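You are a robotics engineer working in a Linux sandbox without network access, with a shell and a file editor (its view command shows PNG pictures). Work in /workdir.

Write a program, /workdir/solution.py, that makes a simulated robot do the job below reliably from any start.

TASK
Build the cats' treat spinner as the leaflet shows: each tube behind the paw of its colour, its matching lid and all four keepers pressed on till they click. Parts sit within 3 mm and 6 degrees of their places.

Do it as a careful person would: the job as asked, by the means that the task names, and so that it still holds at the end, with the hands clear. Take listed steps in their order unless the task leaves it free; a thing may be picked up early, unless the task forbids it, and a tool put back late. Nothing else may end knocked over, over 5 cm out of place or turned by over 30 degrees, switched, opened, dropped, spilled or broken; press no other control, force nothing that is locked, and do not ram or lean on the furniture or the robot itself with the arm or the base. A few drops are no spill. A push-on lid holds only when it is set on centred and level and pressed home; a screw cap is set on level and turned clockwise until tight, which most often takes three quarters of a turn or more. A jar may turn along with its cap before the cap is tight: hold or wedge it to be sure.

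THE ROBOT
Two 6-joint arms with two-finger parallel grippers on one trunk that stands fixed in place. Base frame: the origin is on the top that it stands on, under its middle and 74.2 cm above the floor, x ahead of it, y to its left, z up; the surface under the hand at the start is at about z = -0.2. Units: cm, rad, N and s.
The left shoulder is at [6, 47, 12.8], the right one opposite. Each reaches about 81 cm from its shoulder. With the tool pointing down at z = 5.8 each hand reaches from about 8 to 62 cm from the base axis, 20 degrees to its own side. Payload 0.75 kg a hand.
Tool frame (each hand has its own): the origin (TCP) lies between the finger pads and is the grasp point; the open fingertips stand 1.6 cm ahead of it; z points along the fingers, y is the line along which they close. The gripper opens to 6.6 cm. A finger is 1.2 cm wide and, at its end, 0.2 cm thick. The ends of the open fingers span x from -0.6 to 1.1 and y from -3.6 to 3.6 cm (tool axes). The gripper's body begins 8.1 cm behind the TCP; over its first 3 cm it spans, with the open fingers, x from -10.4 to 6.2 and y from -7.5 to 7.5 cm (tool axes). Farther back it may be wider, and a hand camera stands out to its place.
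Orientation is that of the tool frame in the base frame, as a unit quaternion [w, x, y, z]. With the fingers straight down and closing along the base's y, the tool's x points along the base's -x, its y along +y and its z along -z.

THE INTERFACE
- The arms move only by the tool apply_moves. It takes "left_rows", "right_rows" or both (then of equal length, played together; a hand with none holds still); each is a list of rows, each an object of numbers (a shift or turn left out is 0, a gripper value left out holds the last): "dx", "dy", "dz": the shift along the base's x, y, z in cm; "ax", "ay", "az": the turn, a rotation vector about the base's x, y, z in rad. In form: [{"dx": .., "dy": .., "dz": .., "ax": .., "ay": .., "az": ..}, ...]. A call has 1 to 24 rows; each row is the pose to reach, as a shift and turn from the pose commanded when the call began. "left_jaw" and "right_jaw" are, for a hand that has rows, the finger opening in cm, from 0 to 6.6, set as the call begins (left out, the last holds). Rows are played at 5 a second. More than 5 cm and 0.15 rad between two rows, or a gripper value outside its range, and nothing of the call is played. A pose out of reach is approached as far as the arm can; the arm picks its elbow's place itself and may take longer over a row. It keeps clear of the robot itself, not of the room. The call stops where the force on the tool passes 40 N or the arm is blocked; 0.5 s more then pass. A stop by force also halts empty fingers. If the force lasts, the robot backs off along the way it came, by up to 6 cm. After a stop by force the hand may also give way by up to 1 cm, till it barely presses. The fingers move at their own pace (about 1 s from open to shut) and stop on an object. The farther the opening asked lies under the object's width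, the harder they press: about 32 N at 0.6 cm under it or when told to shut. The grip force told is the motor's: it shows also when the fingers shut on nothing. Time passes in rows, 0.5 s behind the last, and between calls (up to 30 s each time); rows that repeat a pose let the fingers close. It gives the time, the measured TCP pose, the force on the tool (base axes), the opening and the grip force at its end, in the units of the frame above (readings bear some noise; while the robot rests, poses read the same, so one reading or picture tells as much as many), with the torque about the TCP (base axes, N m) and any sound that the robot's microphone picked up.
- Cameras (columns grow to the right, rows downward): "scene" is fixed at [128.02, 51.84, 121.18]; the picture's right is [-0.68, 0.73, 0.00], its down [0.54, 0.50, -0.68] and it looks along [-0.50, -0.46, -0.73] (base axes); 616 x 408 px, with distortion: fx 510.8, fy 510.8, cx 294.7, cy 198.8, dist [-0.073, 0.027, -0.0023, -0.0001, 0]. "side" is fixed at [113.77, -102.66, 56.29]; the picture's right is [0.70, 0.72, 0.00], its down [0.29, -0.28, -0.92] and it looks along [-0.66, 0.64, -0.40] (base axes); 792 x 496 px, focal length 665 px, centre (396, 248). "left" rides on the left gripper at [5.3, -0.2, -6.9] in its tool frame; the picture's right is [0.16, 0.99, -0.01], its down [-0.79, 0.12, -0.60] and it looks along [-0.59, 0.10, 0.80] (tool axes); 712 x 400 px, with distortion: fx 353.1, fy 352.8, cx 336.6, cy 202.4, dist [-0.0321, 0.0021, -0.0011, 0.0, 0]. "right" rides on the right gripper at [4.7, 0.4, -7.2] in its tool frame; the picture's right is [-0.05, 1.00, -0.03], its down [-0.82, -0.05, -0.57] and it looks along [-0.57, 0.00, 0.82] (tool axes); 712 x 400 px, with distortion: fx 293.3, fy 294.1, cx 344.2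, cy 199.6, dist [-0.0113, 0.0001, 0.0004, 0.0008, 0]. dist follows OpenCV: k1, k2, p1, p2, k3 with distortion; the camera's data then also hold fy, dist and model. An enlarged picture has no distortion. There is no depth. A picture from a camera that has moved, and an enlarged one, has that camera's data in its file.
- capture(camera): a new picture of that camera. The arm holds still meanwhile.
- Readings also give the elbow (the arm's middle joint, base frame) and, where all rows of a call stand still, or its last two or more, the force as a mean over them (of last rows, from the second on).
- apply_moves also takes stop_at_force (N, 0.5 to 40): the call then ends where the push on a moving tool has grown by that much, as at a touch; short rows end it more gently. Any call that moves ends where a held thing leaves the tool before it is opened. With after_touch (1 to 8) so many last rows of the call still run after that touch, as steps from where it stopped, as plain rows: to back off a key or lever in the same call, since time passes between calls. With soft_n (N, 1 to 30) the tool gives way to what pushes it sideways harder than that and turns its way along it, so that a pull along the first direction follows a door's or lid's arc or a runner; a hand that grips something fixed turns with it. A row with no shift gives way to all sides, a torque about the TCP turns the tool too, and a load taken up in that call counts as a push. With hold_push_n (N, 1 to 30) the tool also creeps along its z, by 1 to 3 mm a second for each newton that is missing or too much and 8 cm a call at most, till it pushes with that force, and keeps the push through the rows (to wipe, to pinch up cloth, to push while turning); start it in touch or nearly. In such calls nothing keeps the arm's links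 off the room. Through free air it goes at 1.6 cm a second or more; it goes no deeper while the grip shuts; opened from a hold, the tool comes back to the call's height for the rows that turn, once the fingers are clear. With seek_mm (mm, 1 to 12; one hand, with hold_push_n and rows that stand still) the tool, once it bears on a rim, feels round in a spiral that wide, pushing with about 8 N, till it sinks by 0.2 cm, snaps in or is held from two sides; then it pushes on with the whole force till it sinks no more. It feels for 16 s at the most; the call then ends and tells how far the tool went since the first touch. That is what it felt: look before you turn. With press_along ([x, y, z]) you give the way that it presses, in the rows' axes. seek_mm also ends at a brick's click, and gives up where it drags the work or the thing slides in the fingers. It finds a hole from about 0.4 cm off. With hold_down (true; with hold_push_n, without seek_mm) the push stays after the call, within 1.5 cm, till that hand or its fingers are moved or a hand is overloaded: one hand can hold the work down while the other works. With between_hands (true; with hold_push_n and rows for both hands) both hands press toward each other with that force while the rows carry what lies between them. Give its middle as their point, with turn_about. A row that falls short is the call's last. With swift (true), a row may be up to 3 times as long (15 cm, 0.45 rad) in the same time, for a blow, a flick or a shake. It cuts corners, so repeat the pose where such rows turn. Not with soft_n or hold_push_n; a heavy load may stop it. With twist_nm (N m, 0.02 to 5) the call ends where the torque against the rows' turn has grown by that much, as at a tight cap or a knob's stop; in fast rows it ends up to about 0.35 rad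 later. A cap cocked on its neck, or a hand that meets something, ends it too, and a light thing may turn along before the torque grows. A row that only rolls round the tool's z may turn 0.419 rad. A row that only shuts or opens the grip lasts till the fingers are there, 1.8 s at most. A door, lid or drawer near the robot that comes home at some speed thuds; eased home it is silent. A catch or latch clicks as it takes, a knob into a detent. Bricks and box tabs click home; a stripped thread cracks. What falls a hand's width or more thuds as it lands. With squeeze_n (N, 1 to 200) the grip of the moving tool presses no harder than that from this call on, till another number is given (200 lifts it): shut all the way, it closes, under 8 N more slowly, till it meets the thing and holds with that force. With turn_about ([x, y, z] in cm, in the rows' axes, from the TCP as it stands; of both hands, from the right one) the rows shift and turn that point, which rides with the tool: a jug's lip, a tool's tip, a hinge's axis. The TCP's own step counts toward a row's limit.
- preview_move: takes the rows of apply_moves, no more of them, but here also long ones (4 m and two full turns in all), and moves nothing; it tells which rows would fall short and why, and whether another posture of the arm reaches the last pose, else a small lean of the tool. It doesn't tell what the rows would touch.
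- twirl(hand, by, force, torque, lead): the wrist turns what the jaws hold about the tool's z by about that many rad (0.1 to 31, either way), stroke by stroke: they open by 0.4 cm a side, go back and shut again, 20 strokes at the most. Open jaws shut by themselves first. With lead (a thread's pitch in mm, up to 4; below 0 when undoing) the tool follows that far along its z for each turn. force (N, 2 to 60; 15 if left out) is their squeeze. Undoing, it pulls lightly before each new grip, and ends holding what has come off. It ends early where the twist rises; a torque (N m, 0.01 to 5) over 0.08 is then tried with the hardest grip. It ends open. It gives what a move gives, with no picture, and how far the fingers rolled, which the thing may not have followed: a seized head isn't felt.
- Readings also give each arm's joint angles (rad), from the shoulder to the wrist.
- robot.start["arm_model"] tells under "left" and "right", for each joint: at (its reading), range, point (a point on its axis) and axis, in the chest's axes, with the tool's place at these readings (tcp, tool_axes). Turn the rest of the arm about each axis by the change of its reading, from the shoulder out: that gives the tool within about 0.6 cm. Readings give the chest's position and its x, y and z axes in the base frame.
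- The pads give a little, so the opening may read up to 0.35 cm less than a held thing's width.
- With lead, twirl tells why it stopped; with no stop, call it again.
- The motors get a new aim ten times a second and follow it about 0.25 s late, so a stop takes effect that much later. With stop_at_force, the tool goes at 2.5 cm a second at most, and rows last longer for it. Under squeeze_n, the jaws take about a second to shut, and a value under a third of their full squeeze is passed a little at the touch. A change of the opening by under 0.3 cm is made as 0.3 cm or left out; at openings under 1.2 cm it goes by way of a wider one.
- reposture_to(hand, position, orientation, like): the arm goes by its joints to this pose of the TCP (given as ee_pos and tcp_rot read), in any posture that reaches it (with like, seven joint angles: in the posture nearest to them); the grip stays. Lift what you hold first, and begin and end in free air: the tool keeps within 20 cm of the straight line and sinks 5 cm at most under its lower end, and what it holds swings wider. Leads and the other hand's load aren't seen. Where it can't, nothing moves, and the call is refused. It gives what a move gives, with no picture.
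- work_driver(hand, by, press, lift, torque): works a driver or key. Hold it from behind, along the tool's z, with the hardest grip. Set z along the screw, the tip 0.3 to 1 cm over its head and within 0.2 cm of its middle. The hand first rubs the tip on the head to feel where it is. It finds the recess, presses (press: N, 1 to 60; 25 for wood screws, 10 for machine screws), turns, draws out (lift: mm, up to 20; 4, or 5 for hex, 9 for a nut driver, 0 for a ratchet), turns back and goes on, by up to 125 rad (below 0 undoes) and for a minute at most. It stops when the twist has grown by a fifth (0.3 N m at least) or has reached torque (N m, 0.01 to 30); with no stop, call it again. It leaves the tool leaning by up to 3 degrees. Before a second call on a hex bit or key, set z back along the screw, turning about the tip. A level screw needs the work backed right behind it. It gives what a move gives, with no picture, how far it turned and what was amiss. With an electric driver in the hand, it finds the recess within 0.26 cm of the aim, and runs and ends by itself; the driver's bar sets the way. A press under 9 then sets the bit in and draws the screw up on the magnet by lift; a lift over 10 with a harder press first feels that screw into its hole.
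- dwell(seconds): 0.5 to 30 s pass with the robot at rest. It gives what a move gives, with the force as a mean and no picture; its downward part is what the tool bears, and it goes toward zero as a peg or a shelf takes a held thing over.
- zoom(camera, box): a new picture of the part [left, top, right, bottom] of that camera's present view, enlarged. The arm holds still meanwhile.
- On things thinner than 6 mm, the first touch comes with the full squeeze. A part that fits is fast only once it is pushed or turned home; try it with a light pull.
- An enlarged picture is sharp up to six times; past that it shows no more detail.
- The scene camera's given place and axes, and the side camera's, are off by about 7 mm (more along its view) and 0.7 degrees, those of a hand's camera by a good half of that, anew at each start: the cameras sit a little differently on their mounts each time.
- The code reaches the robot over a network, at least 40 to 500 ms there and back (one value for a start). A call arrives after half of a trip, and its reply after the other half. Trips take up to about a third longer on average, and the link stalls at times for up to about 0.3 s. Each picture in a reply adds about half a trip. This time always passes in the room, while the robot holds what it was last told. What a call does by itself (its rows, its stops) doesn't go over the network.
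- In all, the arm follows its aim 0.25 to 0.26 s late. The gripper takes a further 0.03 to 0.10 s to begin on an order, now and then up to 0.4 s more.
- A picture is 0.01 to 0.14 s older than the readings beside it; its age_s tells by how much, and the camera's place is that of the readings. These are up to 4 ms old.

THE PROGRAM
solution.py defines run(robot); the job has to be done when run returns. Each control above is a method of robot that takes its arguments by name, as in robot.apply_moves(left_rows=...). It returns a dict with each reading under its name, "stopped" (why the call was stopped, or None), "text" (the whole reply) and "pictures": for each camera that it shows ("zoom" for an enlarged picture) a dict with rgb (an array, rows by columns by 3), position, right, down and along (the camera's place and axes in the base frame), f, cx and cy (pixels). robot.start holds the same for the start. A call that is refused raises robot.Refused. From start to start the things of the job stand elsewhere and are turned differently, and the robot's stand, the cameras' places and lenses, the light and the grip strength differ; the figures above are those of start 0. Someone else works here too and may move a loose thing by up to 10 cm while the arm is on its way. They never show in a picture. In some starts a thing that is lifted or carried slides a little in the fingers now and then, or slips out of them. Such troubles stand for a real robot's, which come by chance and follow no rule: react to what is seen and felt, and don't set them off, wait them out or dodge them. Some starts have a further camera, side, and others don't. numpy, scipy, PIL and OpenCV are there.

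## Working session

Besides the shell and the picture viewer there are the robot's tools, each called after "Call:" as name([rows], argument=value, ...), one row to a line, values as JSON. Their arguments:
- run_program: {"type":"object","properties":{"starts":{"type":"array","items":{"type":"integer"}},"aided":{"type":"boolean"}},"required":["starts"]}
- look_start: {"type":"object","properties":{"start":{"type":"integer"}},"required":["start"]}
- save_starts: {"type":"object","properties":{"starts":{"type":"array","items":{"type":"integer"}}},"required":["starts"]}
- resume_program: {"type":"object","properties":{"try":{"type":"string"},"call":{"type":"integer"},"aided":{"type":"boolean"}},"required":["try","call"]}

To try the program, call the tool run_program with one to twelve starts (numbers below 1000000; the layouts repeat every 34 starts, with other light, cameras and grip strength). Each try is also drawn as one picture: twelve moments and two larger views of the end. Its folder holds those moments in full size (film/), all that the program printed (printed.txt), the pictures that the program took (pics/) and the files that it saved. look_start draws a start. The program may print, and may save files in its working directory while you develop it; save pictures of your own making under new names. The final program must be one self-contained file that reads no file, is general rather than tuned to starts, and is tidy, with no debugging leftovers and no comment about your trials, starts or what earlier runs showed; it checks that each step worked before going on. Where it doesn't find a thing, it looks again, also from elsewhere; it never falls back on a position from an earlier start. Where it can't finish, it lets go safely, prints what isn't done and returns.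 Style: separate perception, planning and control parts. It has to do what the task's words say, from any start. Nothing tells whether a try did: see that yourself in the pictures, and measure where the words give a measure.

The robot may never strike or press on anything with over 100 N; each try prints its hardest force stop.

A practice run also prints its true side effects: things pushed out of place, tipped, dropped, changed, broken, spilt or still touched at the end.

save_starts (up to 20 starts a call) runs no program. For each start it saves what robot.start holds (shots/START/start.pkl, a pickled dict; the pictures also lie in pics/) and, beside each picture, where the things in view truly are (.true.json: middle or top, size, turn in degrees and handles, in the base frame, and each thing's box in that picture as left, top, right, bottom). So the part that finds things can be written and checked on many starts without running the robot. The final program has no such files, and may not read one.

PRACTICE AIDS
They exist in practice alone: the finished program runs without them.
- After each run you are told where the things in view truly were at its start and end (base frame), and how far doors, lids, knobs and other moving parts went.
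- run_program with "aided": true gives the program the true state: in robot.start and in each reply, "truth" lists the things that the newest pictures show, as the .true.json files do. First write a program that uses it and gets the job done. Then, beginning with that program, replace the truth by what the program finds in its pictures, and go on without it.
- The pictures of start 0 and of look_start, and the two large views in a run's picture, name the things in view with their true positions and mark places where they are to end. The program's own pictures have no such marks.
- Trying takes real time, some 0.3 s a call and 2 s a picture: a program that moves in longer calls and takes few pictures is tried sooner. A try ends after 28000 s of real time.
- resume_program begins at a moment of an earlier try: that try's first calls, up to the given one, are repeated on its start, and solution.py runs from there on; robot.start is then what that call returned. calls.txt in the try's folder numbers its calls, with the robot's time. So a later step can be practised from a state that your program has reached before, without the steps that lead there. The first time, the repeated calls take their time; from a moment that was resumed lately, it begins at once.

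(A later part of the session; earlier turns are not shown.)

```bash
cd /workdir/src; head -300 50_*
```

```text
# ======================================================================================
# Planning
# ======================================================================================

STAND_OFF, CRUISING_HEIGHT = 5.0, 18.5
TILTS = np.array([0, 12, 24, 33, 42, 50, 60, 75, 90, 105, 120, 132, 138, 147, 162]) * DEG
DEPTHS = {"upright": BOARD_TOP - SOCKET_FLOOR, "tube": SLOT_DEPTH, "keeper": TONGUE_SIZE[2],
          "lid": LID_DEPTH}
DETOURS = {"upright": 3.0, "tube": 1.5, "keeper": 1.5, "lid": 1.5}  # the cost of a stopover
BEARABLE = {"tube": 3.5, "lid": 2.3}  # the most that the way to a seat should cost
CRAMPS = ((0.8, np.inf), (2, np.inf), (3.1, 10), (3.8, 1.5), (4.6, 0.8), (6, 0.4), (8, 0.2),
          (11, 0.1))  # what it costs a spot that something stands this far from it
BOTH_HANDS, EACH_HAND = [("left", "right")], [("left",), ("right",)]
SKEWS = list(itertools.product((0, 18, -18), [0], (0, 20, -20)))
LIFTS = {kind: depth + 2 for kind, depth in DEPTHS.items()}
ENTRIES = {  # the degrees by which a part tips along the board's axes; its steps: ahead, up, tipped
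    "upright": ((5, 2, 0), [(-0.25, 0.4, 1), (-0.25, -0.28, 1), (0.35, -0.38, 1), (0.05, -1, 0)]),
    "tube": ((5, 0, 0), [(-0.25, 0.6, 1), (-0.25, -0.15, 1), (0.25, -0.25, 1), (0.1, -0.8, 0)]),
    "keeper": ((0, 0, 0), [(0, 0.35, 0), (0, -0.7, 0)]),
    "lid": ((0, 8, 0), [(0.45, 0.7, 1), (0.45, 0.1, 1), (-0.3, 0, 1), (-0.2, -0.4, 0),
                        (0, -0.7, 0)])}
CORNERS = np.array([(1, 1, 0), (-1, -1, 0), (1, -1, 0), (-1, 1, 0)])


@dataclass(eq=False)
class Seat:
    """A place for a part: on the board, or on the part in another seat."""
    kind: str
    tone: str
    offset: np.ndarray
    base: "Seat" = None
    part: Body = None
    depot: np.ndarray = None
    clicked: bool = False
    steps: int = 0
    presses: int = 0

    @property
    def done(self):
        return self.part is not None and (self.clicked or self.kind not in PRESSED)

    def frame(self, board):
        return Frame(pose(board.size * self.offset), self.base.part if self.base else board)

    def on_board(self, board):
        return pose(board.size * (self.offset + (self.base.offset if self.base else 0)))

    def takes(self, part):
        return (part.kind, part.shape.tone) == (self.kind, self.tone)

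    def holds(self, part, board):
        """Whether the part lies in this seat."""
        miss = inverse(self.frame(board).world) @ part.world
        twist = wrap(heading(miss[:, 0]), 2 * np.pi / SYMMETRY[self.kind])
        slant = abs(miss[2, 0]) if self.kind == "tube" else lean(miss)
        return self.takes(part) and length(miss[:3, 3]) < 0.45 and max(slant, abs(twist)) < 9 * DEG


def leaflet_seats(board, paws):
    """All seats in the leaflet's order; each row is filled from its far end."""
    axle = SOCKET_FLOOR + UPRIGHT_SIZE[2] - SLOT_DEPTH + PIN_RADIUS
    uprights = [Seat("upright", "wood", (k - 1.5) * PITCH * X + SOCKET_FLOOR * Z) for k in range(4)]
    tubes = [Seat("tube", colour, (k - 1) * PITCH * X + axle * Z) for k, colour in enumerate(paws)]
    for row in (uprights, tubes):
        row.sort(key=lambda seat: -length(seat.frame(board).place - SHOULDERS["right"]))
    keepers = [Seat("keeper", "dark", UPRIGHT_SIZE[2] * Z, seat) for seat in uprights]
    lids = [Seat("lid", seat.tone, (TUBE_HEIGHT - AXLE_HEIGHT - LID_DEPTH) * Z, seat)
            for seat in tubes]
    return uprights + tubes + keepers + lids


@dataclass
class Grasps:
    """Tool poses in a part's axes, ordered by azimuth, with the widths between the pads."""
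    tools: np.ndarray
    widths: np.ndarray
    costs: np.ndarray
    skew: tuple = SKEWS[0]


@dataclass
class Transfer:
    """One hand takes a part by a grasp and puts it at a goal."""
    part: Body
    side: str
    grasp: np.ndarray
    width: float
    goal: np.ndarray
    final: bool
    cost: float
    skew: tuple = SKEWS[0]


def skewed(tools, skew):
    """Tool poses, turned about their pads; as the jaws shut, they bring a part into line."""
    return tools @ pose(PAD, turn(np.multiply(skew, DEG))) @ pose(-PAD)


def pinches(kind, across):
    """Where fingertips can take a part: width, range of heights, lead past its axis, and cost."""
    if kind == "upright":
        width, lead = (UPRIGHT_SIZE[0], 1.2) if across else (UPRIGHT_SIZE[1], 0.33)
        return [(width, low, low + 1, lead, 0.1 * low) for low in (3.4, 5, 7, 9, 11)]
    if kind == "tube":
        return [(2 * TUBE_RADIUS, low, low + 1, 0.8, cost)
                for low, cost in ((2.1, 0.3), (1.3, 0), (-1, 0.3))]
    if kind == "keeper":
        return [(CAP_SIZE[0], 0.5, 1.1, 0.35, 0.3) if across else (CAP_SIZE[1], 0.15, 1.1, 0.35, 0)]
    return [(2 * LID_RADIUS, 0.3, 1.1, 0.65, 0)]


def slant_costs(tools):
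    tilt = np.arccos(np.clip(-tools[..., 2, 2], -1, 1))
    return np.where(tilt < 92 * DEG, 0.5 * tilt ** 2 + np.minimum(tilt, 1.2) ** 4, np.inf)


def grasps_on(part, palm):
    count, found = 24 if part.kind in ("tube", "lid") else 4, []
    for k, tilt in itertools.product(range(count), np.r_[TILTS, -TILTS[1:]]):
        azimuth, sine = 2 * np.pi * k / count, np.sin(tilt)
        for width, low, high, lead, cost in pinches(part.kind, across=k % 2):
            height = (part.size * low + abs(sine) / 2 if abs(tilt) < 91 * DEG
                      else part.size * high - abs(sine) / 2)
            tip = turns(Z, azimuth) @ (lead * sine, 0, height)
            tool = tilted_tool(tip, azimuth, tilt) @ pose(-FINGER_TIP * Z)
            fingers = carry(tool, finger_skin(part.size * width + 0.5)) / part.size
            skin = carry(inverse(tool), part.size * part.shape.skin)
            if palm.distance(skin).min() < 0.8 or part.shape.distance(fingers).min() < 0.15:
                cost = np.inf
            found.append((tool, part.size * width, cost + 0.8 * (tilt < 0)))
    return Grasps(*map(np.array, zip(*found)))


def grasps_on_board(board):
    """The board is taken by the wood between two empty sockets."""
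    found = []
    for k, azimuth, tilt in itertools.product((-1, 0, 1), (-90 * DEG, 90 * DEG), TILTS[:4]):
        tip = board.size * np.array([k * PITCH, 0, BOARD_TOP]) - 0.9 * Z
        tool = tilted_tool(tip + np.sin(tilt) * np.sign(azimuth) * Y, azimuth, tilt)
        found.append((tool @ pose(-FINGER_TIP * Z), board.size * (PITCH - 1.5), 2 * tilt ** 2 + 0.6 * abs(k)))
    return Grasps(*map(np.array, zip(*found)))


def grasp_in(hand):
    """The grasp that a hand has, in all the turns that leave the part looking the same."""
    count = SYMMETRY[hand.held.kind]
    tools = [rest(0, Z, 360 * k / count) @ inverse(hand.held.world) @ hand.tool.world
             for k in range(count)]
    return Grasps(np.array(tools), np.full(count, hand.width), np.zeros(count))


def touches_on(part):
    """Fingertips on top of a keeper, or on a lid on either side of its hole."""
    top, opening = part.size * part.shape.high[2], 2.3 if part.kind == "lid" else 0.0
    found = [(tilted_tool((top + 0.5 * np.sin(tilt)) * Z, azimuth, tilt)
              @ pose(-FINGER_TIP * Z), opening, tilt ** 2)
             for azimuth, tilt in itertools.product(np.arange(24) * 15 * DEG, TILTS[:6])]
    return Grasps(*map(np.array, zip(*found)))


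FINGER_SKIN = np.unique(finger_shape(1).skin, axis=0)


def finger_skin(opening):
    one = FINGER_SKIN + np.multiply.outer(opening / 2, Y)[..., None, :]
    return np.concatenate([one, one * (1, -1, 1)], axis=-2)


def spread(frames, points):
    """Points, carried by each of many frames."""
    return points @ np.swapaxes(frames[:, :3, :3], 1, 2) + frames[:, None, :3, 3]


def crowding(room, least, ample):
    return np.where(room < least, np.inf, 2 * ramp(room, ample, least) ** 2)


def stations_of(tools, kind):
    """Where a tool is as it grips, when it has lifted the part, and as it comes or goes."""
    return np.array([tools, pose(LIFTS.get(kind, 0) * Z) @ tools, tools @ pose(-STAND_OFF * Z),
                     tools @ pose(-1.5 * Z)])


def strain(postures):
    """Joints near their ends cost, as do a stretched elbow and a rolled wrist."""
    return (crowding(joint_room(postures), 0.04, 0.35) + ramp(postures[..., 2], 1.05, 0.5) ** 2
            + 0.03 * postures[..., 5] ** 2)


def cheapest(transfers):
    return min(transfers, key=lambda transfer: transfer.cost)


def least_cost(transfers):
    return min((transfer.cost for transfer in transfers), default=np.inf)


def costs_to_go(stopovers, putting, detour):
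    """From the grasps' costs at stopovers and at a seat: the cheapest way on from each."""
    in_hand, remaining = putting.min(axis=1), []
    for _ in range(3):
        remaining = [detour + (costs.min(axis=1) + in_hand).min() for costs in stopovers]
        for costs, onward in zip(stopovers, remaining):
            in_hand = np.minimum(in_hand, costs.min(axis=1) + onward)
    return remaining


class Planner:
    """Chooses grasps, stopovers and routes. The more doubt it has, the more its choices vary."""

    def __init__(self, scene):
        self.scene, self.known_grasps, self.doubt = scene, {}, 0
        self.random = np.random.default_rng(0)

    def whims(self, shape):
        return self.random.uniform(0, 0.3 * min(self.doubt, 4), shape)

    def grasps(self, part):
        if part.kind not in self.known_grasps:
            self.known_grasps[part.kind] = grasps_on(part, self.scene.hands["right"].palm.shape)
        return self.known_grasps[part.kind]

    def obstacles(self, *but):
        return [TRUNK] + [thing for thing in self.scene.things
                          if thing not in but and self.scene.table in thing.lineage()]

    def clearance(self, points, obstacles, enough=4.0):
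        """For each set of points, how near it comes to the table or to an obstacle."""
        flat = points.reshape(-1, 3)
        gaps = np.minimum(flat[:, 2] - self.scene.table.place[2], enough)
        low, high = points.min(axis=1), points.max(axis=1)
        for thing in obstacles:
            skin = thing.skin()
            least, most = skin.min(axis=0) - enough, skin.max(axis=0) + enough
            sets = np.all((high > least) & (low < most), axis=1)
            near = np.flatnonzero(np.repeat(sets, points.shape[1]))
            near = near[np.all((flat[near] > least) & (flat[near] < most), axis=1)]
            if len(near):
                gaps[near] = np.minimum(gaps[near], thing.distance(flat[near]))
        return gaps.reshape(points.shape[:2]).min(axis=1)

    def link_clearance(self, side, postures, obstacles):
        frames = link_poses(side, postures)
        skins = [spread(frames[k], shape.skin) for k, shape in LINK_SHAPES.items()]
        return self.clearance(np.concatenate(skins, axis=1), obstacles)

    def room(self, hand, postures, load, obstacles):
        """How near the arm, or the points that ride on its tool, come to anything."""
        skins = spread(hand.errors.tools(postures), np.r_[hand.palm.shape.skin, load])
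        return np.minimum(self.clearance(skins, obstacles),
                          self.link_clearance(hand.side, postures, obstacles))

    def hand_costs(self, stations, openings, obstacles, live):
        """How cramped the fingers and the palm are along the stations of the live grasps."""
        costs = np.where(live, 0, np.inf)
        for tools, share in zip(stations, (1, 0.2, 0.2, 0.2)):
            live = np.isfinite(costs)
            fingers = spread(tools[live], finger_skin(openings[live]))
            costs[live] += share * crowding(self.clearance(fingers, obstacles, 1), 0.02, 0.6) / 2
            live = np.isfinite(costs)
            palms = spread(tools[live], self.scene.hands["right"].palm.shape.skin)
            costs[live] += share * crowding(self.clearance(palms, obstacles, 2), 0.4, 2.0)
        return costs

    def grasp_costs(self, part, grasps, place, obstacles, play=0.4):
        """For both hands and each grasp, how awkward it is with the part at this place."""
        stations = stations_of(place @ skewed(grasps.tools, grasps.skew), part.kind)
        postures = [hand.errors.postures(stations) for hand in self.scene.hands.values()]
        costs = (grasps.costs + slant_costs(stations[0])) / 2 + strain(np.array(postures)).max(axis=1)
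        costs += self.whims(costs.shape)
        costs += self.hand_costs(stations, grasps.widths + play, obstacles,
                                 np.isfinite(costs).any(axis=0))
        for side, own, joints in zip(SHOULDERS, costs, postures):
            live = np.isfinite(own)
            room = [self.link_clearance(side, joints[k, live], obstacles) for k in (0, 2)]
            own[live] += crowding(np.minimum(*room), 0.8, 3.0)
        return costs.reshape(2, SYMMETRY[part.kind], -1)

    def transfer(self, part, grasps, taking, putting, goal, final=True):
        """The best transfer, given the grasps' costs at its two ends."""
        costs = taking.min(axis=1) + putting.min(axis=1)
        side, k = np.unravel_index(costs.argmin(), costs.shape)
        take, put = (ends[side, :, k].argmin() * costs.shape[1] + k for ends in (taking, putting))
        goal = goal @ grasps.tools[put] @ inverse(grasps.tools[take])
        return Transfer(part, list(SHOULDERS)[side], grasps.tools[take], grasps.widths[take],
                        goal, final, costs[side, k], grasps.skew)

    def holds(self, part):
        """The grasps by which a part can be moved from where it is, and their costs."""
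        hand = self.scene.holder
        if hand and hand.held is part:
            costs = np.full((2, SYMMETRY[part.kind], 1), np.inf)
            costs[list(SHOULDERS).index(hand.side), 0] = 0
            return grasp_in(hand), costs
        grasps, obstacles = self.grasps(part), self.obstacles(part)
        costs = self.grasp_costs(part, grasps, part.world, obstacles, 0.7)
        for skew in SKEWS[1:] if costs.min() > 3.5 else ():
            others = replace(grasps, skew=skew)
            other_costs = 2 + self.grasp_costs(part, others, part.world, obstacles, 1.1)
            if other_costs.min() < costs.min():
```

```bash
cd /workdir/src; tail -n +301 50_*
```

```text
                grasps, costs = others, other_costs
        if self.scene.sits_tight(part):  # it goes last, the inner one first, and by its ends
            last = 10 + 0.5 * length(part.place - self.scene.trays["right"].place)
            costs += np.where(grasps.widths < grasps.widths.max(), 5, 0).reshape(costs.shape[1:]) + last
        return grasps, costs

    def reach_costs(self, hand, points, obstacles):
        """How awkward it is for a hand to bring its fingertips to each of many points."""
        azimuths, tilts = heading((points - SHOULDERS[hand.side]).T), TILTS[[0, 2, 3, 4, 5, 6]]
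        tools = np.array([tilted_tool(point, azimuth, tilt)
                          for point, azimuth in zip(points, azimuths) for tilt in tilts])
        postures = hand.errors.postures(tools.reshape(-1, 4, 4))
        costs = strain(postures) + slant_costs(tools.reshape(-1, 4, 4))
        live = np.isfinite(costs)
        costs[live] += crowding(self.room(hand, postures[live], [-8 * Z], obstacles), 0.8, 3.0)
        return costs.reshape(-1, len(tilts)).min(axis=1)

    def free_spots(self, part, wishes, aside):
        """For each wish, a level spot that these hands reach, and how cramped it is."""
        scene, obstacles = self.scene, self.obstacles(part)
        hull = ConvexHull(np.vstack([thing.skin()[:, :2] for thing in obstacles])).equations
        spots = np.array(list(itertools.product(range(27, 66), range(-60, 60), [0.0])))
        spots = spots[np.all(spots[:, :2] @ hull[:, :2].T + hull[:, 2] < -2, axis=1)]
        spots[:, 2] = scene.table.place[2] + scene.floor(spots)
        level = np.ptp(scene.floor(spots[:, None] + disc(Z, 2.3)), axis=1) < 0.1
        spots = spots[level & (scene.board.distance(spots) > (5 if aside else -np.inf))]
        cramp = 0.015 * length(spots - scene.board.place) + self.whims(len(spots))
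        for camera in scene.cameras:
            hidden = [thing.hides(spots + 1.2 * Z, camera.place) for thing in obstacles]
            cramp += 0.4 * (np.any(hidden, axis=0) | ~camera.covers(spots))
        for radius, cost in CRAMPS:
            ring = spots[:, None] + disc(Z, radius, (0.5, 4, 8))
            cramp[self.clearance(ring, obstacles, 1) < 0.4] += cost
        spots, cramp, chosen = spots[np.isfinite(cramp)], cramp[np.isfinite(cramp)], []
        height = max(np.ptp(part.shape.skin[:, 2]), 2)
        reaches = {side: self.reach_costs(hand, spots + height * Z, obstacles)
                   for side, hand in scene.hands.items()}
        for wish in wishes:
            costs = cramp + sum(reaches[side] for side in wish)
            if np.isfinite(costs).any():
                chosen.append((spots[costs.argmin()], cramp[costs.argmin()]))
                cramp[length(spots - spots[costs.argmin()]) < 4.5] = np.inf
        return chosen

    def stopovers(self, part, ways, wishes, aside):
        """Poses in which a part can be put down (aside: off the board), and what each costs."""
        places, cramps = [], []
        for (spot, cramp), way in itertools.product(self.free_spots(part, wishes, aside), ways):
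            poses = np.array(part.resting(way, spot, 45))
            skins = spread(poses, part.size * part.shape.skin) + 0.5 * Z
            for place in poses[self.clearance(skins, self.obstacles(part), 1) > 0.35]:
                places.append(place)
                cramps.append(cramp)
        return places, 0.3 * (np.array(cramps) - min(cramps, default=0))

    @contextlib.contextmanager
    def imagining(self, seats):
        """Within it, the scene is as it will be once these seats are filled."""
        scene, parts = self.scene, {}
        for seat in seats:
            for part in list(filter(seat.takes, scene.loose_parts))[:not seat.part]:
                parts[part] = part.local
                part.parent, part.local = scene.board, seat.on_board(scene.board)
        try:
            yield
        finally:
            for part, local in parts.items():
                part.parent, part.local = scene.table, local

    def depot(self, part, seat, earlier):
        """Where to lay a part ready now, if the spinner will later bar its way between the arms."""
        goal, grasps = self.scene.board.world @ seat.on_board(self.scene.board), self.grasps(part)
        from_here = np.inf
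        with self.imagining(earlier), contextlib.suppress(Trouble):
            from_depot = 0.5 + self.grasp_costs(part, grasps, goal, self.obstacles(part))[1].min()
            from_here = self.next_transfer([part], goal).cost - self.holds(part)[1].min()
        if from_here <= max(from_depot, BEARABLE[part.kind]):
            return None
        places, costs = self.stopovers(part, RESTS[part.kind][:1], [("right",)] * 8, aside=True)
        for filled in ([], earlier):
            with self.imagining(filled):
                costs += np.array([self.grasp_costs(part, grasps, place, self.obstacles(part))[1].min()
                                   for place in places])
        DEV.note('depot', np.min(costs), places[np.argmin(costs)][:3, 3])
        return places[np.argmin(costs)] if np.isfinite(costs).any() else None

    def legs_to_stopovers(self, part, hold, putting, ways, wishes):
        """Transfers to stopovers, with the cost of the way on to a seat, if there is one."""
        (grasps, taking), obstacles, legs = hold, self.obstacles(part), []
        places, cramps = self.stopovers(part, ways, wishes, aside=putting is None)
        regrasps = [self.grasp_costs(part, self.grasps(part), place, obstacles) for place in places]
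        remaining = (map(lean, places) if putting is None
                     else costs_to_go(regrasps, putting, self.detour(part)))
        for place, cramp, there, onward in zip(places, cramps, regrasps, remaining):
            if self.scene.holder:
                there = self.grasp_costs(part, grasps, place, obstacles)
            legs.append(self.transfer(part, grasps, taking, there, place, False))
            legs[-1].cost += cramp + onward
        return legs

    def detour(self, part):
        return DETOURS[part.kind] + 1.5 * bool(self.scene.holder)

    def next_transfer(self, parts, seat):
        """The first leg of the best way to bring one of the parts to a seat, or to put it by."""
        holds = {part: self.holds(part) for part in parts}
        part = min(parts, key=lambda part: holds[part][1].min() + 3 * lean(part.world))
        (grasps, taking), legs, putting, ideal = holds[part], [], None, 0
        if seat is not None:
            putting = direct = self.grasp_costs(part, self.grasps(part), seat, self.obstacles(part))
            if self.scene.holder:
                direct = self.grasp_costs(part, grasps, seat, self.obstacles(part))
            legs = [self.transfer(each, *holds[each], direct, seat) for each in parts]
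            ideal = taking.min() + putting.min()
            DEV.note('plan', part.kind, 'take', taking.min(axis=(1, 2)), grasps.skew, 'put', putting.min(axis=(1, 2)), 'direct', least_cost(legs))
        ways, quarter_turns = RESTS[part.kind], np.digitize(lean(part.world) / DEG, (25, 135))
        if least_cost(legs) > ideal + self.detour(part):
            legs += self.legs_to_stopovers(part, holds[part], putting, ways[:1 + quarter_turns],
                                           4 * BOTH_HANDS + EACH_HAND)
        if least_cost(legs) > ideal + 20:
            DEV.note('plan wide', least_cost(legs))
            legs += self.legs_to_stopovers(part, holds[part], putting, ways,
                                           3 * (BOTH_HANDS + EACH_HAND))
        if np.isinf(least_cost(legs)):
            raise Trouble(f"no hand can bring the {part.kind} to its place")
        return cheapest(legs)

    def in_place(self, part, grasps):
        """The best of some ways to touch a part where it is."""
        costs = self.grasp_costs(part, grasps, part.world, self.obstacles(part))
        if np.isinf(costs.min()):
            raise Trouble(f"no hand can get at the {part.kind}")
        return self.transfer(part, grasps, costs, costs, part.world)

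    def arm_costs(self, hand, tools, lift, obstacles):
        """How awkward tool poses are for an arm's joints, and for its links among tall things."""
        costs = strain(hand.errors.postures(pose(lift * Z) @ tools))
        tall = [thing for thing in obstacles if thing.skin()[:, 2].max() > 16]
        live = np.isfinite(costs)
        for batch in np.array_split(np.argwhere(live), 1 + live.sum() // 3000):
            postures = hand.errors.postures(tools[tuple(batch.T)])
            costs[tuple(batch.T)] += crowding(self.link_clearance(hand.side, postures, tall), 1.2, 3.5)
        return costs

    def seat_strains(self, places):
        """For many poses of the board, how awkward its keepers and lids would be to put on."""
        board, total = self.scene.board, 0
        shapes = {kind: shape for row in KIT.values() for kind, shape, _ in row}
        built = [Body(seat.kind, shapes[seat.kind], seat.on_board(board), board, board.size)
                 for seat in leaflet_seats(board, COLOURS)]
        for k, part in enumerate(built):
            if part.kind in PRESSED:
                grasps = self.grasps(part)
                costs = grasps.costs + slant_costs(grasps.tools) + self.hand_costs(
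                    stations_of(part.world @ grasps.tools, part.kind), grasps.widths + 0.4,
                    built[:k], grasps.tools[:, 2, 2] < -0.6) + (grasps.tools[:, 2, 2] > -0.7)
                tools = places[:, None] @ (part.local @ grasps.tools[np.isfinite(costs)])
                detours = {"left": 7} if part.kind == "keeper" else {"right": 1.5}
                total += np.min([
                    (self.arm_costs(hand, tools, LIFTS[part.kind], self.obstacles(board))
                     + costs[np.isfinite(costs)]).min(axis=1, initial=12) + detours.get(side, 0)
                    for side, hand in self.scene.hands.items()], axis=0) ** 1.5
        return total

    def board_transfer(self, origin):
        """The slide that brings all of the board's seats well within reach, if it needs one."""
        board = self.scene.board
        others = [thing for thing in self.obstacles() if board not in thing.lineage()]
        steps = np.array(list(itertools.product(np.arange(-12, 4, 1.5), np.arange(-12, 7, 1.5),
                                                [0], [0], [0], np.arange(-54, 55, 9) * DEG)))
        ways = np.array([[moved(board.world, share * step) for step in steps] for share in (0, 0.5, 1)])
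        rim = board.size * board.shape.pieces[::3, :3] * (1, 1, 0) + 1.2 * Z
        gaps = np.array([self.clearance(spread(way, rim), others, 1.2) for way in ways])
        free = gaps.min(axis=0) >= np.minimum(gaps[0], 1.15)
        places, stays = ways[-1, free], ~steps[free].any(axis=1)
        away = np.array([difference(origin, place) for place in places])
        extent = np.maximum(length(away[:, :3]) / 4.6, np.abs(away[:, 5]) / (28 * DEG))
        hopes = 0.7 * ~stays + 0.4 * extent + 1.0 * (extent > 1) + self.seat_strains(places)
        handles = grasps_on_board(board)
        taking = self.grasp_costs(board, handles, board.world, self.obstacles(board))
        best = Transfer(board, "", None, 0, None, False, hopes[stays][0])
        DEV.note('board stays', best.cost)
        for k in np.argsort(hopes):
            if hopes[k] + 0.2 * taking.min() >= best.cost:
                break
            putting = self.grasp_costs(board, handles, places[k], others)
            slide = self.transfer(board, handles, taking, putting, places[k])
            slide.cost = hopes[k] + 0.2 * slide.cost
            best = cheapest([best, slide])
        DEV.note('board plan', best.cost, best.final and difference(board.world, best.goal)[[0, 1, 5]] * [1, 1, 57])
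        return best if best.final else None

    def viewpoint(self, side, place):
        """A posture in which a hand's camera has a place in view, clear of the fingers."""
        hand, azimuth = self.scene.hands[side], heading(place - SHOULDERS[side])
        choices = np.array(list(itertools.product(np.arange(-5, 55, 5) * DEG, (28, 34, 40))))
        sight = turn(-14 * DEG * Y) @ Z
        tools = np.array([tilted_tool(place, azimuth, tilt) @ pose(-hand.camera.local[:3, 3] - far * sight)
                          for tilt, far in choices])
        postures = hand.errors.postures(tools)
        room = self.room(hand, postures, finger_skin(WIDEST), self.obstacles())
        costs = strain(postures) + crowding(room, 3, 4) + choices[:, 0] + 0.03 * np.abs(choices[:, 1] - 34)
        return postures[costs.argmin()] if np.isfinite(costs.min()) else None

    def opening(self, part, tool, width):
        """How far to open round a part: as much room inside the fingers as outside."""
        if part is self.scene.board:
            return min(width + 0.8, WIDEST)
        openings = np.minimum(width + np.arange(0.6, 2.3, 0.2), WIDEST)
        room = self.clearance(carry(tool, finger_skin(openings)), self.obstacles(part), 1)
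        return float(openings[np.minimum((openings - width) / 2, room + 2 * (room > room[0] - 0.01)).argmax()])

    def rocking(self, hand):
        """Poses that rock a keeper in its holder, ever wider and higher, mostly over the tray."""
        place, tray = levelled(hand.held.world, hand.held.place[2]), self.scene.trays["right"]
        axis = np.copysign(X, (place[:3, 3] - tray.place) @ place[:3, 1])

        def rocked(angle, lift):
            return place @ rest(lift - 1.3, axis, angle) @ rest(1.3)

        def limit(angles):
            tools = [rocked(angle, 0.9) for angle in angles] @ inverse(hand.held.world) @ hand.tool.world
            postures = hand.errors.postures(tools)
            room = self.room(hand, postures, finger_skin(hand.width), self.obstacles())
            return angles[np.cumprod((room > 0) & (joint_room(postures) > 0.05))[1:].sum()]

        inward = limit(np.arange(18, 41, 2))
        outward = limit(-np.arange(18, 63 - inward, 2))
        return [rocked(angle * min(0.4 + 0.1 * k, 1), 1.1 + 0.06 * k)
                for k in range(26) for angle in (inward, outward)] + [rocked(0, 2.8)]

    def entry(self, hand, mouth, attempt):
        """Poses that dip one edge of the held part into a seat, slide it home and right it."""
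        axes, (tilts, steps) = self.scene.board.world[:3, :3], ENTRIES[hand.held.kind]
        outward, ways = np.sign((mouth[:3, 3] - SHOULDERS[hand.side]) @ axes), []
        for tilt in np.roll(CORNERS, -attempt, axis=0) * outward * tilts:
            forward, swing = axes @ np.sign(tilt), axes @ np.cross(Z, tilt * DEG)
            ways.append([moved(mouth, np.r_[ahead * forward + up * Z, tipped * swing])
                         for ahead, up, tipped in steps])
        postures = hand.errors.postures(np.array(ways) @ inverse(hand.held.world) @ hand.tool.world)
        return ways[np.argmin(strain(postures).max(axis=1) + 0.6 * np.arange(len(ways)))]

    def route(self, hand, end, opening):
        """Postures that lead a hand, with what it holds, to another posture through free air."""
        ends = np.array([hand.joints, end])
        other = next(other for other in self.scene.hands.values() if other is not hand)
        obstacles = self.obstacles() + other.bodies
        load = finger_skin(opening)
        if hand.held:
            load = np.r_[load, carry(inverse(hand.tool.world), hand.held.skin())]

        def toll(first, second):
            """The lengths of straight legs; where room is short they count many times over."""
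            spans = length((first - second) * LEVERS)
            postures = np.linspace(first, second, 4 + int(spans.max() / 2.2)).reshape(-1, 6)
            rooms = self.room(hand, postures, load, obstacles)
            away = length(hand.errors.tools(postures)[:, None, :3, 3] - tools[:, :3, 3])
            least = np.minimum((np.minimum(slack, 0.8) + 0.08 * away).min(axis=1) - 0.35, 1.2)
            weights = np.where(rooms < least, np.inf, 1 + 12 * ramp(rooms, 3.5, 0.5) ** 2)
            return (spans + 0.01) * weights.reshape(-1, spans.size).mean(axis=0)

        def exits(tool, posture):
            """Ways out of a posture; on long trips, those that rise over all parts cost less."""
            shifts = self.random.uniform((-0.8, -0.8, 0.2), (0.8, 0.8, 1.3), (40, 3))
            shifts *= np.linspace(2, 22, 40)[:, None]
            straight = np.kron((3, 6, 9, 12, 15, 18), np.c_[Z, -tool[:3, 2]]).T
            vias = hand.errors.postures([shifted(tool, shift) for shift in np.r_[shifts, straight]])
            vias = np.r_[vias, vias[:20], np.tile(posture, (8, 1))]
            vias[-28:, 1] -= self.random.uniform(0.08, 0.35, 28)
            vias = np.r_[[posture], within_range(vias, 0.1)]
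            lowest = spread(hand.errors.tools(vias), load)[..., 2].min(axis=1)
            return vias, toll(vias, posture) + 4 * trip * np.maximum(CRUISING_HEIGHT - lowest, 0)

        tools, slack = hand.errors.tools(ends), self.room(hand, ends, load, obstacles)
        trip = ramp(length((hand.joints - end) * LEVERS), 5, 15)
        (outs, out_tolls), (ins, in_tolls) = map(exits, tools, ends)
        hopes = out_tolls[:, None] + in_tolls + length((outs[:, None] - ins) * LEVERS)
        best, way = np.inf, None
        for _ in range(150):
            i, k = np.unravel_index(hopes.argmin(), hopes.shape)
            if hopes[i, k] >= best:
                break
            total = out_tolls[i] + in_tolls[k] + toll(outs[i], ins[k])[0]
            if total < best:
                best, way = total, [outs[i]] * bool(i) + [ins[k]] * bool(k) + [end]
            hopes[i] += 3
            hopes[:, k] += 3
            hopes[i, k] = np.inf
        if way is None:
            raise Trouble("there is no free way for the arm")
        DEV.note('  route', _, len(way), slack, best)
        return way
```

```bash
cd /workdir/src; cat 60_* 70_*
```

```text
# ======================================================================================
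# Control: driving an arm
# ======================================================================================

def way_to(start, end, shift, twist):
    """Poses on the straight way from one pose to another, no farther apart than told."""
    step = difference(start, end)
    count = 1 + int(max(length(step[:3]) / shift, length(step[3:]) / twist))
    return [moved(start, step * (k + 1) / count) for k in range(count)]


class Drive:
    """Moves one arm. Its joints lag their aims, each way by its own amount, which is learnt."""

    USUAL_LAGS = 1e-3 * np.array([[-5, -33, -18, -3, -5, -3], [4, -8, -3, 1, -1, 3]])
    SCATTER = 1e-3 * np.array([1.5, 2.5, 3.5, 1, 1, 1])
    WEIGHTS = np.array([1, 1, 0.35, 4, 4, 4])
    STIFFNESS = 100 * np.array([225, 225, 225, 60, 72, 30])

    def __init__(self, robot, scene, side):
        self.robot, self.scene, self.side, self.hand = robot, scene, side, scene.hands[side]
        self.aim, self.aim_is_sure, self.reply = self.hand.reading, False, robot.start
        self.clicked = False
        self.lags = self.USUAL_LAGS.copy()

    def call(self, control, **arguments):
        self.reply = getattr(self.robot, control)(**arguments)
        for hand in self.scene.hands.values():
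            hand.read(self.reply)
        self.clicked |= any(sound in self.reply["text"].partition("heard")[2] for sound in ("snap", "click"))
        DEV.called(self, control, arguments)

    def play(self, aims, jaw=None, **options):
        """Plays poses as rows."""
        if jaw is not None:
            options[f"{self.side}_jaw"] = float(min(jaw, WIDEST))
        aims = [aim for leg in zip([self.aim, *aims], aims) for aim in way_to(*leg, 4.8, 0.14)]
        for first in range(0, len(aims), 16):
            batch = aims[first:first + 16]
            rows = [dict(zip(("dx", "dy", "dz", "ax", "ay", "az"), difference(self.aim, aim).tolist()))
                    for aim in batch]
            self.call("apply_moves", **{f"{self.side}_rows": rows}, **options)
            hitch = self.reply["stopped"] or "out of reach" in self.reply["text"]
            self.aim = self.hand.reading if hitch else batch[-1]
            self.aim_is_sure &= not hitch
            if self.hand.held and self.hand.width < 0.8:
                raise Trouble(f"the {self.hand.held.kind} has slipped out of the fingers")
            if hitch:
                raise Trouble(f"the {self.side} arm did not get to the end of its way")

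    def lag_scale(self, joints):
        """The shoulder lags the more, the farther out the arm's weight hangs."""
        elbow, wrist = (length((frame[:3, 3] - SHOULDERS[self.side])[:2])
                        for frame in link_poses(self.side, joints)[1:3])
        return np.array([1, (elbow + 2 * wrist) / 115, 1, 1, 1, 1])

    def lag(self, joints, change=np.zeros(6)):
        """How far the aims must lie off the joints for these to move so, or to rest."""
        share = 0.5 + 0.5 * np.sign(change) * (np.abs(change) * LEVERS > 0.03)
        return self.lag_scale(joints) * (self.lags[0] + share * (self.lags[1] - self.lags[0]))

    def sync(self):
        """Sets the aim anew where a stop has left it uncertain. Needs free air."""
        if not self.aim_is_sure:
            joints = self.hand.joints + self.lag(self.hand.joints)
            aim = tool_pose(self.side, joints)
            try:
                self.call("reposture_to", hand=self.side, position=aim[:3, 3].tolist(),
                          orientation=np.roll(Rotation.from_matrix(aim[:3, :3]).as_quat(), 1).tolist(),
                          like=np.insert(joints * READING_SIGNS[self.side], 2, 0).tolist())
            except self.robot.Refused as refusal:
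                DEV.note('refused', refusal)
                return
            self.aim, self.aim_is_sure = aim, True

    def follow(self, postures, pace=4.0, free=True, **options):
        """Goes through postures, given as joint readings, by about the pace in each row."""
        aims = []
        postures = [nearest_joints(self.side, tool_pose(self.side, each)) for each in postures]
        for start, end in zip([self.hand.joints, *postures], postures):
            change = end - start
            way = tool_pose(self.side, np.linspace(start, end, 6))[:, :3, 3]
            rows = 1 + int(max(length(np.diff(way, axis=0)).sum() / pace, np.abs(change).max() / 0.12))
            aims.extend(at + self.lag(at, change) for at in np.linspace(start, end, rows + 1)[bool(aims):])
        self.play(tool_pose(self.side, np.array(aims)), **options)
        if free:
            miss = np.clip(end - self.hand.joints, -0.015, 0.015) / self.lag_scale(end)
            self.lags += miss * np.where([change < -1e-3, change > 1e-3], 0.3, 0.15)
            self.lags = np.clip(np.sort(self.lags, axis=0), self.USUAL_LAGS - 0.015, self.USUAL_LAGS + 0.015)

    def slide(self, tool, pace=1.5, **options):
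        """Goes straight to a true pose of the tool."""
        way = way_to(self.hand.tool.world, tool, 2, 0.2)
        self.follow([self.hand.joints_for(at) for at in way], pace, **options)

    def drag(self, tool):
        """Slides a heavy thing along, then aims beyond by as much as the arm has trailed."""
        self.slide(tool, 0.35, free=False)
        most = np.array([1.5, 1.5, 0, 0, 0, 5 * DEG])
        trail = np.clip(difference(self.hand.tool.world, tool), -most, most)
        DEV.note('  BOARD trail', trail[[0, 1, 5]] * [1, 1, 57])
        self.play(way_to(self.aim, moved(self.aim, trail), 0.3, 0.03))
        self.relax()

    def slopes(self, tool, point):
        """How far a point on the tool is from where a pose puts it, and how the joints move it."""
        here = self.hand.tool.world
        return (self.WEIGHTS * difference(here @ pose(point), tool @ pose(point)),
                self.WEIGHTS[:, None] * joint_rates(self.side, self.hand.joints, carry(here, point)))

    def settle(self, tool, point=PAD, tolerance=0.1, tries=8):
        """Corrects, with few joints, until a point on the tool lies where this pose puts it."""
        choices = np.array(list(itertools.product((0, 1), repeat=6))[1:])
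        for _ in range(tries):
            miss, rates = self.slopes(tool, point)
            if length(miss) < tolerance:
                break
            changes = np.linalg.pinv(rates * choices[:, None]) @ miss
            scatter = length(rates.T) * (self.SCATTER * choices + 0.1 * np.abs(changes))
            costs = length(changes @ rates.T - miss) ** 2 + 0.5 * length(scatter) ** 2
            self.follow([self.hand.joints + changes[costs.argmin()]], 1.0)
        DEV.note('  settle', _, difference(self.hand.tool.world @ pose(point), tool @ pose(point)) * [1, 1, 1, 57, 57, 57])

    def press(self, point, direction):
        """Pushes through a point, harder and harder, till something clicks or gives way."""
        start, hold = self.hand.reading, carry(inverse(self.hand.tool.world), point)
        levers = joint_rates(self.side, self.hand.joints, carry(start, hold))[:3]
        strain, sunk = direction @ levers / self.STIFFNESS, 0.0
        for force in (4, 9, 14, 18, 22, 26, 30):
            joints = solve_joints(self.side, shifted(start, sunk * direction))
            aim = tool_pose(self.side, joints + self.lag(joints, 10 * strain) + force * strain)
            self.play(way_to(self.aim, aim, 0.25, 0.1) + [aim])
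            sunk = (carry(self.hand.reading, hold) - carry(start, hold)) @ direction
            if self.clicked or sunk > 0.6:
                break
        DEV.note('  press', force, self.clicked, self.reply[self.side + '_force'], carry(self.hand.reading, hold) - carry(start, hold))
        self.relax()

    def relax(self):
        """Brings the aim to where the arm is, so that it bears on nothing."""
        if self.aim_is_sure:
            self.follow([self.hand.joints], free=False)

    def set_jaw(self, opening, **options):
        self.play([self.aim], jaw=opening, **options)
# ======================================================================================
# Control: handling the parts
# ======================================================================================

PARKED = {side: solve_joints(side, tilted_tool((30, 55 * sign, 33), 10 * sign * DEG, 10 * DEG))
          for side, sign in (("left", 1), ("right", -1))}
PLAY = {  # how far a seated part may shift and turn when it is touched, in the board's axes
    "upright": (0.03, (0.006, 0.013, 0.01)), "tube": ((0.17, 0.06, 0.04), (0.1, 0.006, 0.015))}
BEARERS = {"tube": "upright", "keeper": "upright", "lid": "tube"}


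class Skills:
    """The motions of the job. Each looks or feels whether it worked, or raises Trouble."""

    def __init__(self, robot, scene, planner):
        self.scene, self.planner, self.touched = scene, planner, ()
        self.drives = {side: Drive(robot, scene, side) for side in SHOULDERS}

    def rise(self, drive):
        """Parks an arm without a map: first up by its shoulder, over all things."""
        hand = drive.hand
        raised = hand.joints - (0, max(33 - hand.reading[2, 3], 0) / 42, 0, 0, 0, 0)
        with contextlib.suppress(Trouble):
            drive.follow([raised, PARKED[drive.side]], free=False)
        drive.sync()

    def get_ready(self):
        """Lifts the hands out of the cameras' way and finds how their own cameras sit."""
        for drive in self.drives.values():
            self.rise(drive)
            views = []
            for nod in (0, 0.3, -0.3):
                if nod:
                    drive.follow([PARKED[drive.side] + (0, 0, 0, 0, nod, 3 * nod)])
                for opening in (4, 2, WIDEST):
                    drive.set_jaw(opening)
                    views.append(drive.hand.finger_view())
                if drive.hand.fit_camera(dict(views)):
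                    break

    def swing_out(self, angle):
        """Swings the parked arms outward, away from what they may hide."""
        for side, drive in self.drives.items():
            drive.follow([PARKED[side] + (angle * np.sign(SHOULDERS[side][1]), 0, 0, 0, 0, 0)])

    def go(self, drive, posture, jaw=None):
        drive.sync()
        route = self.planner.route(drive.hand, posture, max(drive.hand.width, jaw or 0))
        drive.follow(route, jaw=jaw)

    def park(self, but=None):
        for side, drive in self.drives.items():
            if drive is not but and length(drive.hand.joints - PARKED[side]) > 0.2:
                self.go(drive, PARKED[side])

    def travel(self, drive, tool, jaw=None):
        self.park(but=drive)
        self.go(drive, drive.hand.joints_for(tool), jaw)

    def retreat(self):
        """After trouble: lifts a held part clear, and takes the empty hands away."""
        for drive in self.drives.values():
            hand = drive.hand
            drive.call("dwell", seconds=1)
            if hand.held and hand.width < 0.8:
                self.scene.lose(hand.held)
            drive.sync()
            if hand.held:
                if self.planner.clearance(hand.held.skin()[None], self.planner.obstacles()) < 0.4:
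                    drive.slide(shifted(hand.tool.world, LIFTS[hand.held.kind] * Z), 0.6)
            elif drive.reply[f"{drive.side}_grasp_force"] > 5 and hand.width > 0.8:
                self.back_off(drive, hand.width + 1)
            if not hand.held:
                try:
                    self.go(drive, PARKED[drive.side])
                except Trouble:
                    self.rise(drive)

    def glance_at(self, side, place, surveyor):
        """Shows a place to the surveyor through a hand's camera, if the hand is free for it."""
        drive, posture = self.drives[side], self.planner.viewpoint(side, place)
        if posture is not None and not self.scene.holder:
            with contextlib.suppress(Trouble):
                self.park(but=drive)
                self.go(drive, posture, WIDEST)
                surveyor.glance(drive.hand)

    def slide_board(self, transfer):
        drive, board = self.grip(transfer), transfer.part
        drive.drag(transfer.goal @ transfer.grasp)
        place = inverse(self.scene.table.world) @ drive.hand.tool.world @ inverse(transfer.grasp)
        board.local = levelled(place, board.local[2, 3])
        self.back_off(drive, transfer.width + 0.6)
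        self.watch(drive.hand, board.place, board, spread=0.6)
        DEV.note('  BOARD off goal', difference(transfer.goal, board.world)[[0, 1, 5]] * [1, 1, 57])

    def watch(self, hand, place, thing=None, spread=0.2, bearers=()):
        """Looks at a place, allowing for the small shifts that touching things brings."""
        scene, loose = self.scene, []
        for base in scene.of_kind("board", "tray"):
            if base.distance(np.r_[place[:2], base.place[2]]) < 1:
                shift = spread if base is thing else 0.15
                base.believe(base.local, (shift, shift, 0.01), 0.1 * shift * Z)
                loose.append(base)
        self.let_swing_back()
        self.touched = bearers
        for bearer in bearers:
            bearer.believe(bearer.local, *PLAY[bearer.kind])
            loose.append(bearer)
        if thing and thing not in loose:
            tipping = 0.03 if lean(thing.world) < 5 * DEG else 0.1
            thing.believe(thing.local, spread * (1 - 0.4 * Z), (tipping, tipping, 0.2 * spread))
            loose.append(thing)
        hand.grip.believe(hand.grip.local, (0.22, 0.08, 0.22), (0.03, 0.09, 0.03))
        scene.look(hand, disc(place, 15) if thing is scene.board else disc(place, 8, (0, 16)), loose)

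    def let_swing_back(self):
        """The seated parts that were touched last are back at rest once they are let be."""
        for bearer in self.touched:
            bearer.local = bearer.mean
        self.touched = ()

    def watch_goal(self, hand, goal):
        """Looks at the held part and at those that are to bear it; gives its pose in the goal."""
        scene, part = self.scene, hand.held
        bearers = [other for other in scene.of_kind(BEARERS.get(part.kind))
                   if other.parent is scene.board and length((other.place - goal.place)[:2]) < 5]
        self.watch(hand, goal.place, bearers=bearers)
        if len(bearers) == 2 and goal.parent is scene.board:
            slots = [carry(each.local, each.size * UPRIGHT_SIZE[2] * Z) for each in bearers]
            goal.local[:2, 3] = np.mean(slots, axis=0)[:2]
        DEV.miss(self.scene, hand, goal)
        return inverse(goal.world) @ part.world

    def grip(self, transfer):
        """Comes up to a part by sight and shuts the fingers on it."""
        part, drive = transfer.part, self.drives[transfer.side]
        hand, grasp = drive.hand, Frame(skewed(transfer.grasp, transfer.skew), part)
        DEV.note('GRIP', part.kind, part.shape.tone, transfer.side, 'tilt', np.arccos(-transfer.grasp[2, 2]) / DEG, 'w', transfer.width, transfer.grasp[:3, 3], transfer.skew, transfer.cost, transfer.final)
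        self.travel(drive, grasp.world @ pose(-STAND_OFF * Z), WIDEST)
        for leeway in (0.3, 0.08):
            self.watch(hand, part.place, part, leeway)
            opening = self.planner.opening(part, grasp.world, transfer.width)
            drive.slide(grasp.world @ pose(-3 * Z), jaw=opening + 0.4 * any(transfer.skew))
        drive.settle(grasp.world @ pose(-3 * Z), tolerance=0.15)
        drive.slide(grasp.world, 1, free=False)
        drive.settle(grasp.world, tries=4)
        drive.set_jaw(0)
        DEV.note('  width', hand.width, transfer.width, 'open', opening)
        if abs(hand.width + 0.12 - transfer.width) > 0.35:
            self.back_off(drive, opening)
            self.scene.distrust([part])
            raise Trouble(f"the fingers missed the {part.kind}")
        return drive

    def back_off(self, drive, opening):
        drive.set_jaw(opening)
        drive.slide(drive.hand.tool.world @ pose(-STAND_OFF * Z), 1)

    def pick(self, transfer):
        """Grips a part and lifts it clear; one that sits tight is rocked out of its holder."""
        scene, drive, part = self.scene, self.grip(transfer), transfer.part
        hand, place = drive.hand, drive.hand.tool.world @ inverse(transfer.grasp)
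        tight, clear = scene.sits_tight(part), place[2, 3] + LIFTS[part.kind]
        scene.stuck.discard(part)
        hand.grip.believe(pose(PAD), 0, 0)
        part.attach(hand.grip, place)
        hand.held = part
        for stroke in self.planner.rocking(hand) if tight else ():
            self.bring(drive, stroke, 1)
            DEV.rocked(self, part, stroke)
        for _ in range(3):
            drive.slide(shifted(hand.tool.world, (clear - part.place[2]) * Z), 0.6)
            if part.kind == "keeper" and scene.tray_hangs_from(part):
                scene.stuck.add(part)
                self.let_down(drive, place)
                raise Trouble(f"the {part.kind} sticks in its holder")
            self.watch(hand, part.place)
            if part.place[2] > clear - 0.8:
                return
        raise Trouble(f"the {part.kind} does not come up with the hand")

    def bring(self, drive, goal, pace, tolerance=None):
        """Moves the held part straight to a pose; with a tolerance, through free air."""
        hand = drive.hand
        hold = inverse(hand.tool.world) @ hand.held.world
        drive.slide(goal @ inverse(hold), pace, free=bool(tolerance))
        if tolerance:
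            drive.settle(goal @ inverse(hold), hold[:3, 3], tolerance)

    def hover(self, drive, goal, height):
        """Brings the held part, by sight, to a height over its goal."""
        start = goal.place
        for _ in range(6):
            miss = self.watch_goal(drive.hand, goal)
            if length(goal.place - start) > 1.5:
                break
            near = length((miss[:3, 3] - height * Z) * (1, 1, 0.5)) < 0.25
            if near and length(turn_vector(miss[:3, :3])) < 3.5 * DEG:
                return
            self.bring(drive, goal.world @ pose(height * Z), 0.7, 0.13)
        raise Trouble(f"the {drive.hand.held.kind} cannot be lined up with its seat")

    def release(self, drive, parent):
        hand, part = drive.hand, drive.hand.held
        hand.held = None
        part.attach(parent, part.world)
        self.back_off(drive, self.planner.opening(part, hand.tool.world, hand.width + 0.15))
        self.watch(hand, part.place, part)
        DEV.note('  RELEASED', part.local[:3, 3] / part.size, lean(part.local) / DEG, DEV.true(self.scene, part))

    def carry_to(self, drive, goal):
        hand = drive.hand
        above = shifted(goal.world, LIFTS[hand.held.kind] * Z)
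        self.travel(drive, above @ inverse(hand.held.world) @ hand.tool.world)

    def set_down(self, drive, goal):
        self.carry_to(drive, goal)
        for height in (1.5, 0.5):
            with contextlib.suppress(Trouble):
                self.watch_goal(drive.hand, goal)
            self.bring(drive, shifted(goal.world, height * Z), 1, 0.15)
        self.let_down(drive, goal.world)

    def let_down(self, drive, place):
        self.bring(drive, shifted(place, -0.3 * Z), 0.25)
        drive.relax()
        self.release(drive, self.scene.table)

    def sink(self, drive, seat, beyond):
        """Lowers the held part step by step, for as long as it follows."""
        part = drive.hand.held
        before = part.size * DEPTHS[part.kind]
        while 0.1 - beyond < (height := carry(inverse(seat), part.place)[2]) < before - 0.35:
            self.bring(drive, seat @ pose((max(height - 0.6, 0) - beyond) * Z), 0.3)
            DEV.note('  sink', carry(inverse(seat), part.place), drive.reply[drive.side + '_force'])
            before = height if height > 0.6 else -np.inf

    def enter(self, drive, goal, attempt):
        """One try at sinking the held part into its seat; tells whether it is all the way in."""
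        hand, depth = drive.hand, drive.hand.held.size * DEPTHS[drive.hand.held.kind]
        self.hover(drive, goal, depth + 0.55)
        first, *steps = self.planner.entry(hand, goal.world @ pose(depth * Z), attempt)
        self.bring(drive, first, 0.7, 0.12)
        for step in steps:
            self.bring(drive, step, 0.2)
            DEV.note('  step', (hand.held.place - step[:3, 3]) @ self.scene.board.world[:3, :3])
        self.let_swing_back()
        seat = goal.world
        for beyond, swing in ((0.2, 3), (0.35, 4), (0.5, 8)):
            self.sink(drive, seat, beyond)
            if drive.clicked:
                return True
            miss = self.watch_goal(hand, goal)
            askew = lean(hand.held.world) > 8 * DEG or lean(goal.world) > 20 * DEG
            if askew or length(miss[:2, 3]) > 0.45 or miss[2, 3] > depth - 0.42:
                break
            if miss[2, 3] < 0.33 and lean(goal.world) < swing * DEG:
                return True
        DEV.note('  BLOCKED', miss[:3, 3])
        self.bring(drive, seat @ pose((depth + 0.7) * Z), 0.5)
        return False

    def insert(self, drive, goal):
        """Puts the held part into its seat and, if it is made to click, presses it."""
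        part, drive.clicked = drive.hand.held, False
        self.carry_to(drive, goal)
        if not any(self.enter(drive, goal, attempt) for attempt in range(6)):
            raise Trouble(f"the {part.kind} does not go into its seat")
        if part.kind in PRESSED and not drive.clicked:
            drive.press(part.place, -goal.world[:3, 2])
        drive.relax()

    def press_home(self, touch):
        """Presses on top of a part that lies in its seat; tells whether it clicked."""
        part, drive = touch.part, self.drives[touch.side]
        drive.clicked = False
        self.travel(drive, shifted(part.world @ touch.grasp, 3 * Z), WIDEST)
        self.watch(drive.hand, part.place, part, 0.1)
        drive.set_jaw(touch.width)
        tool = part.world @ touch.grasp
        drive.slide(shifted(tool, 0.5 * Z), 0.7)
        drive.settle(shifted(tool, 0.5 * Z))
        drive.slide(shifted(tool, -0.3 * Z), 0.25, free=False)
        drive.press(carry(drive.hand.tool.world, FINGER_TIP * Z), -Z)
        drive.slide(shifted(tool, 3 * Z), 1)
        return drive.clicked
```

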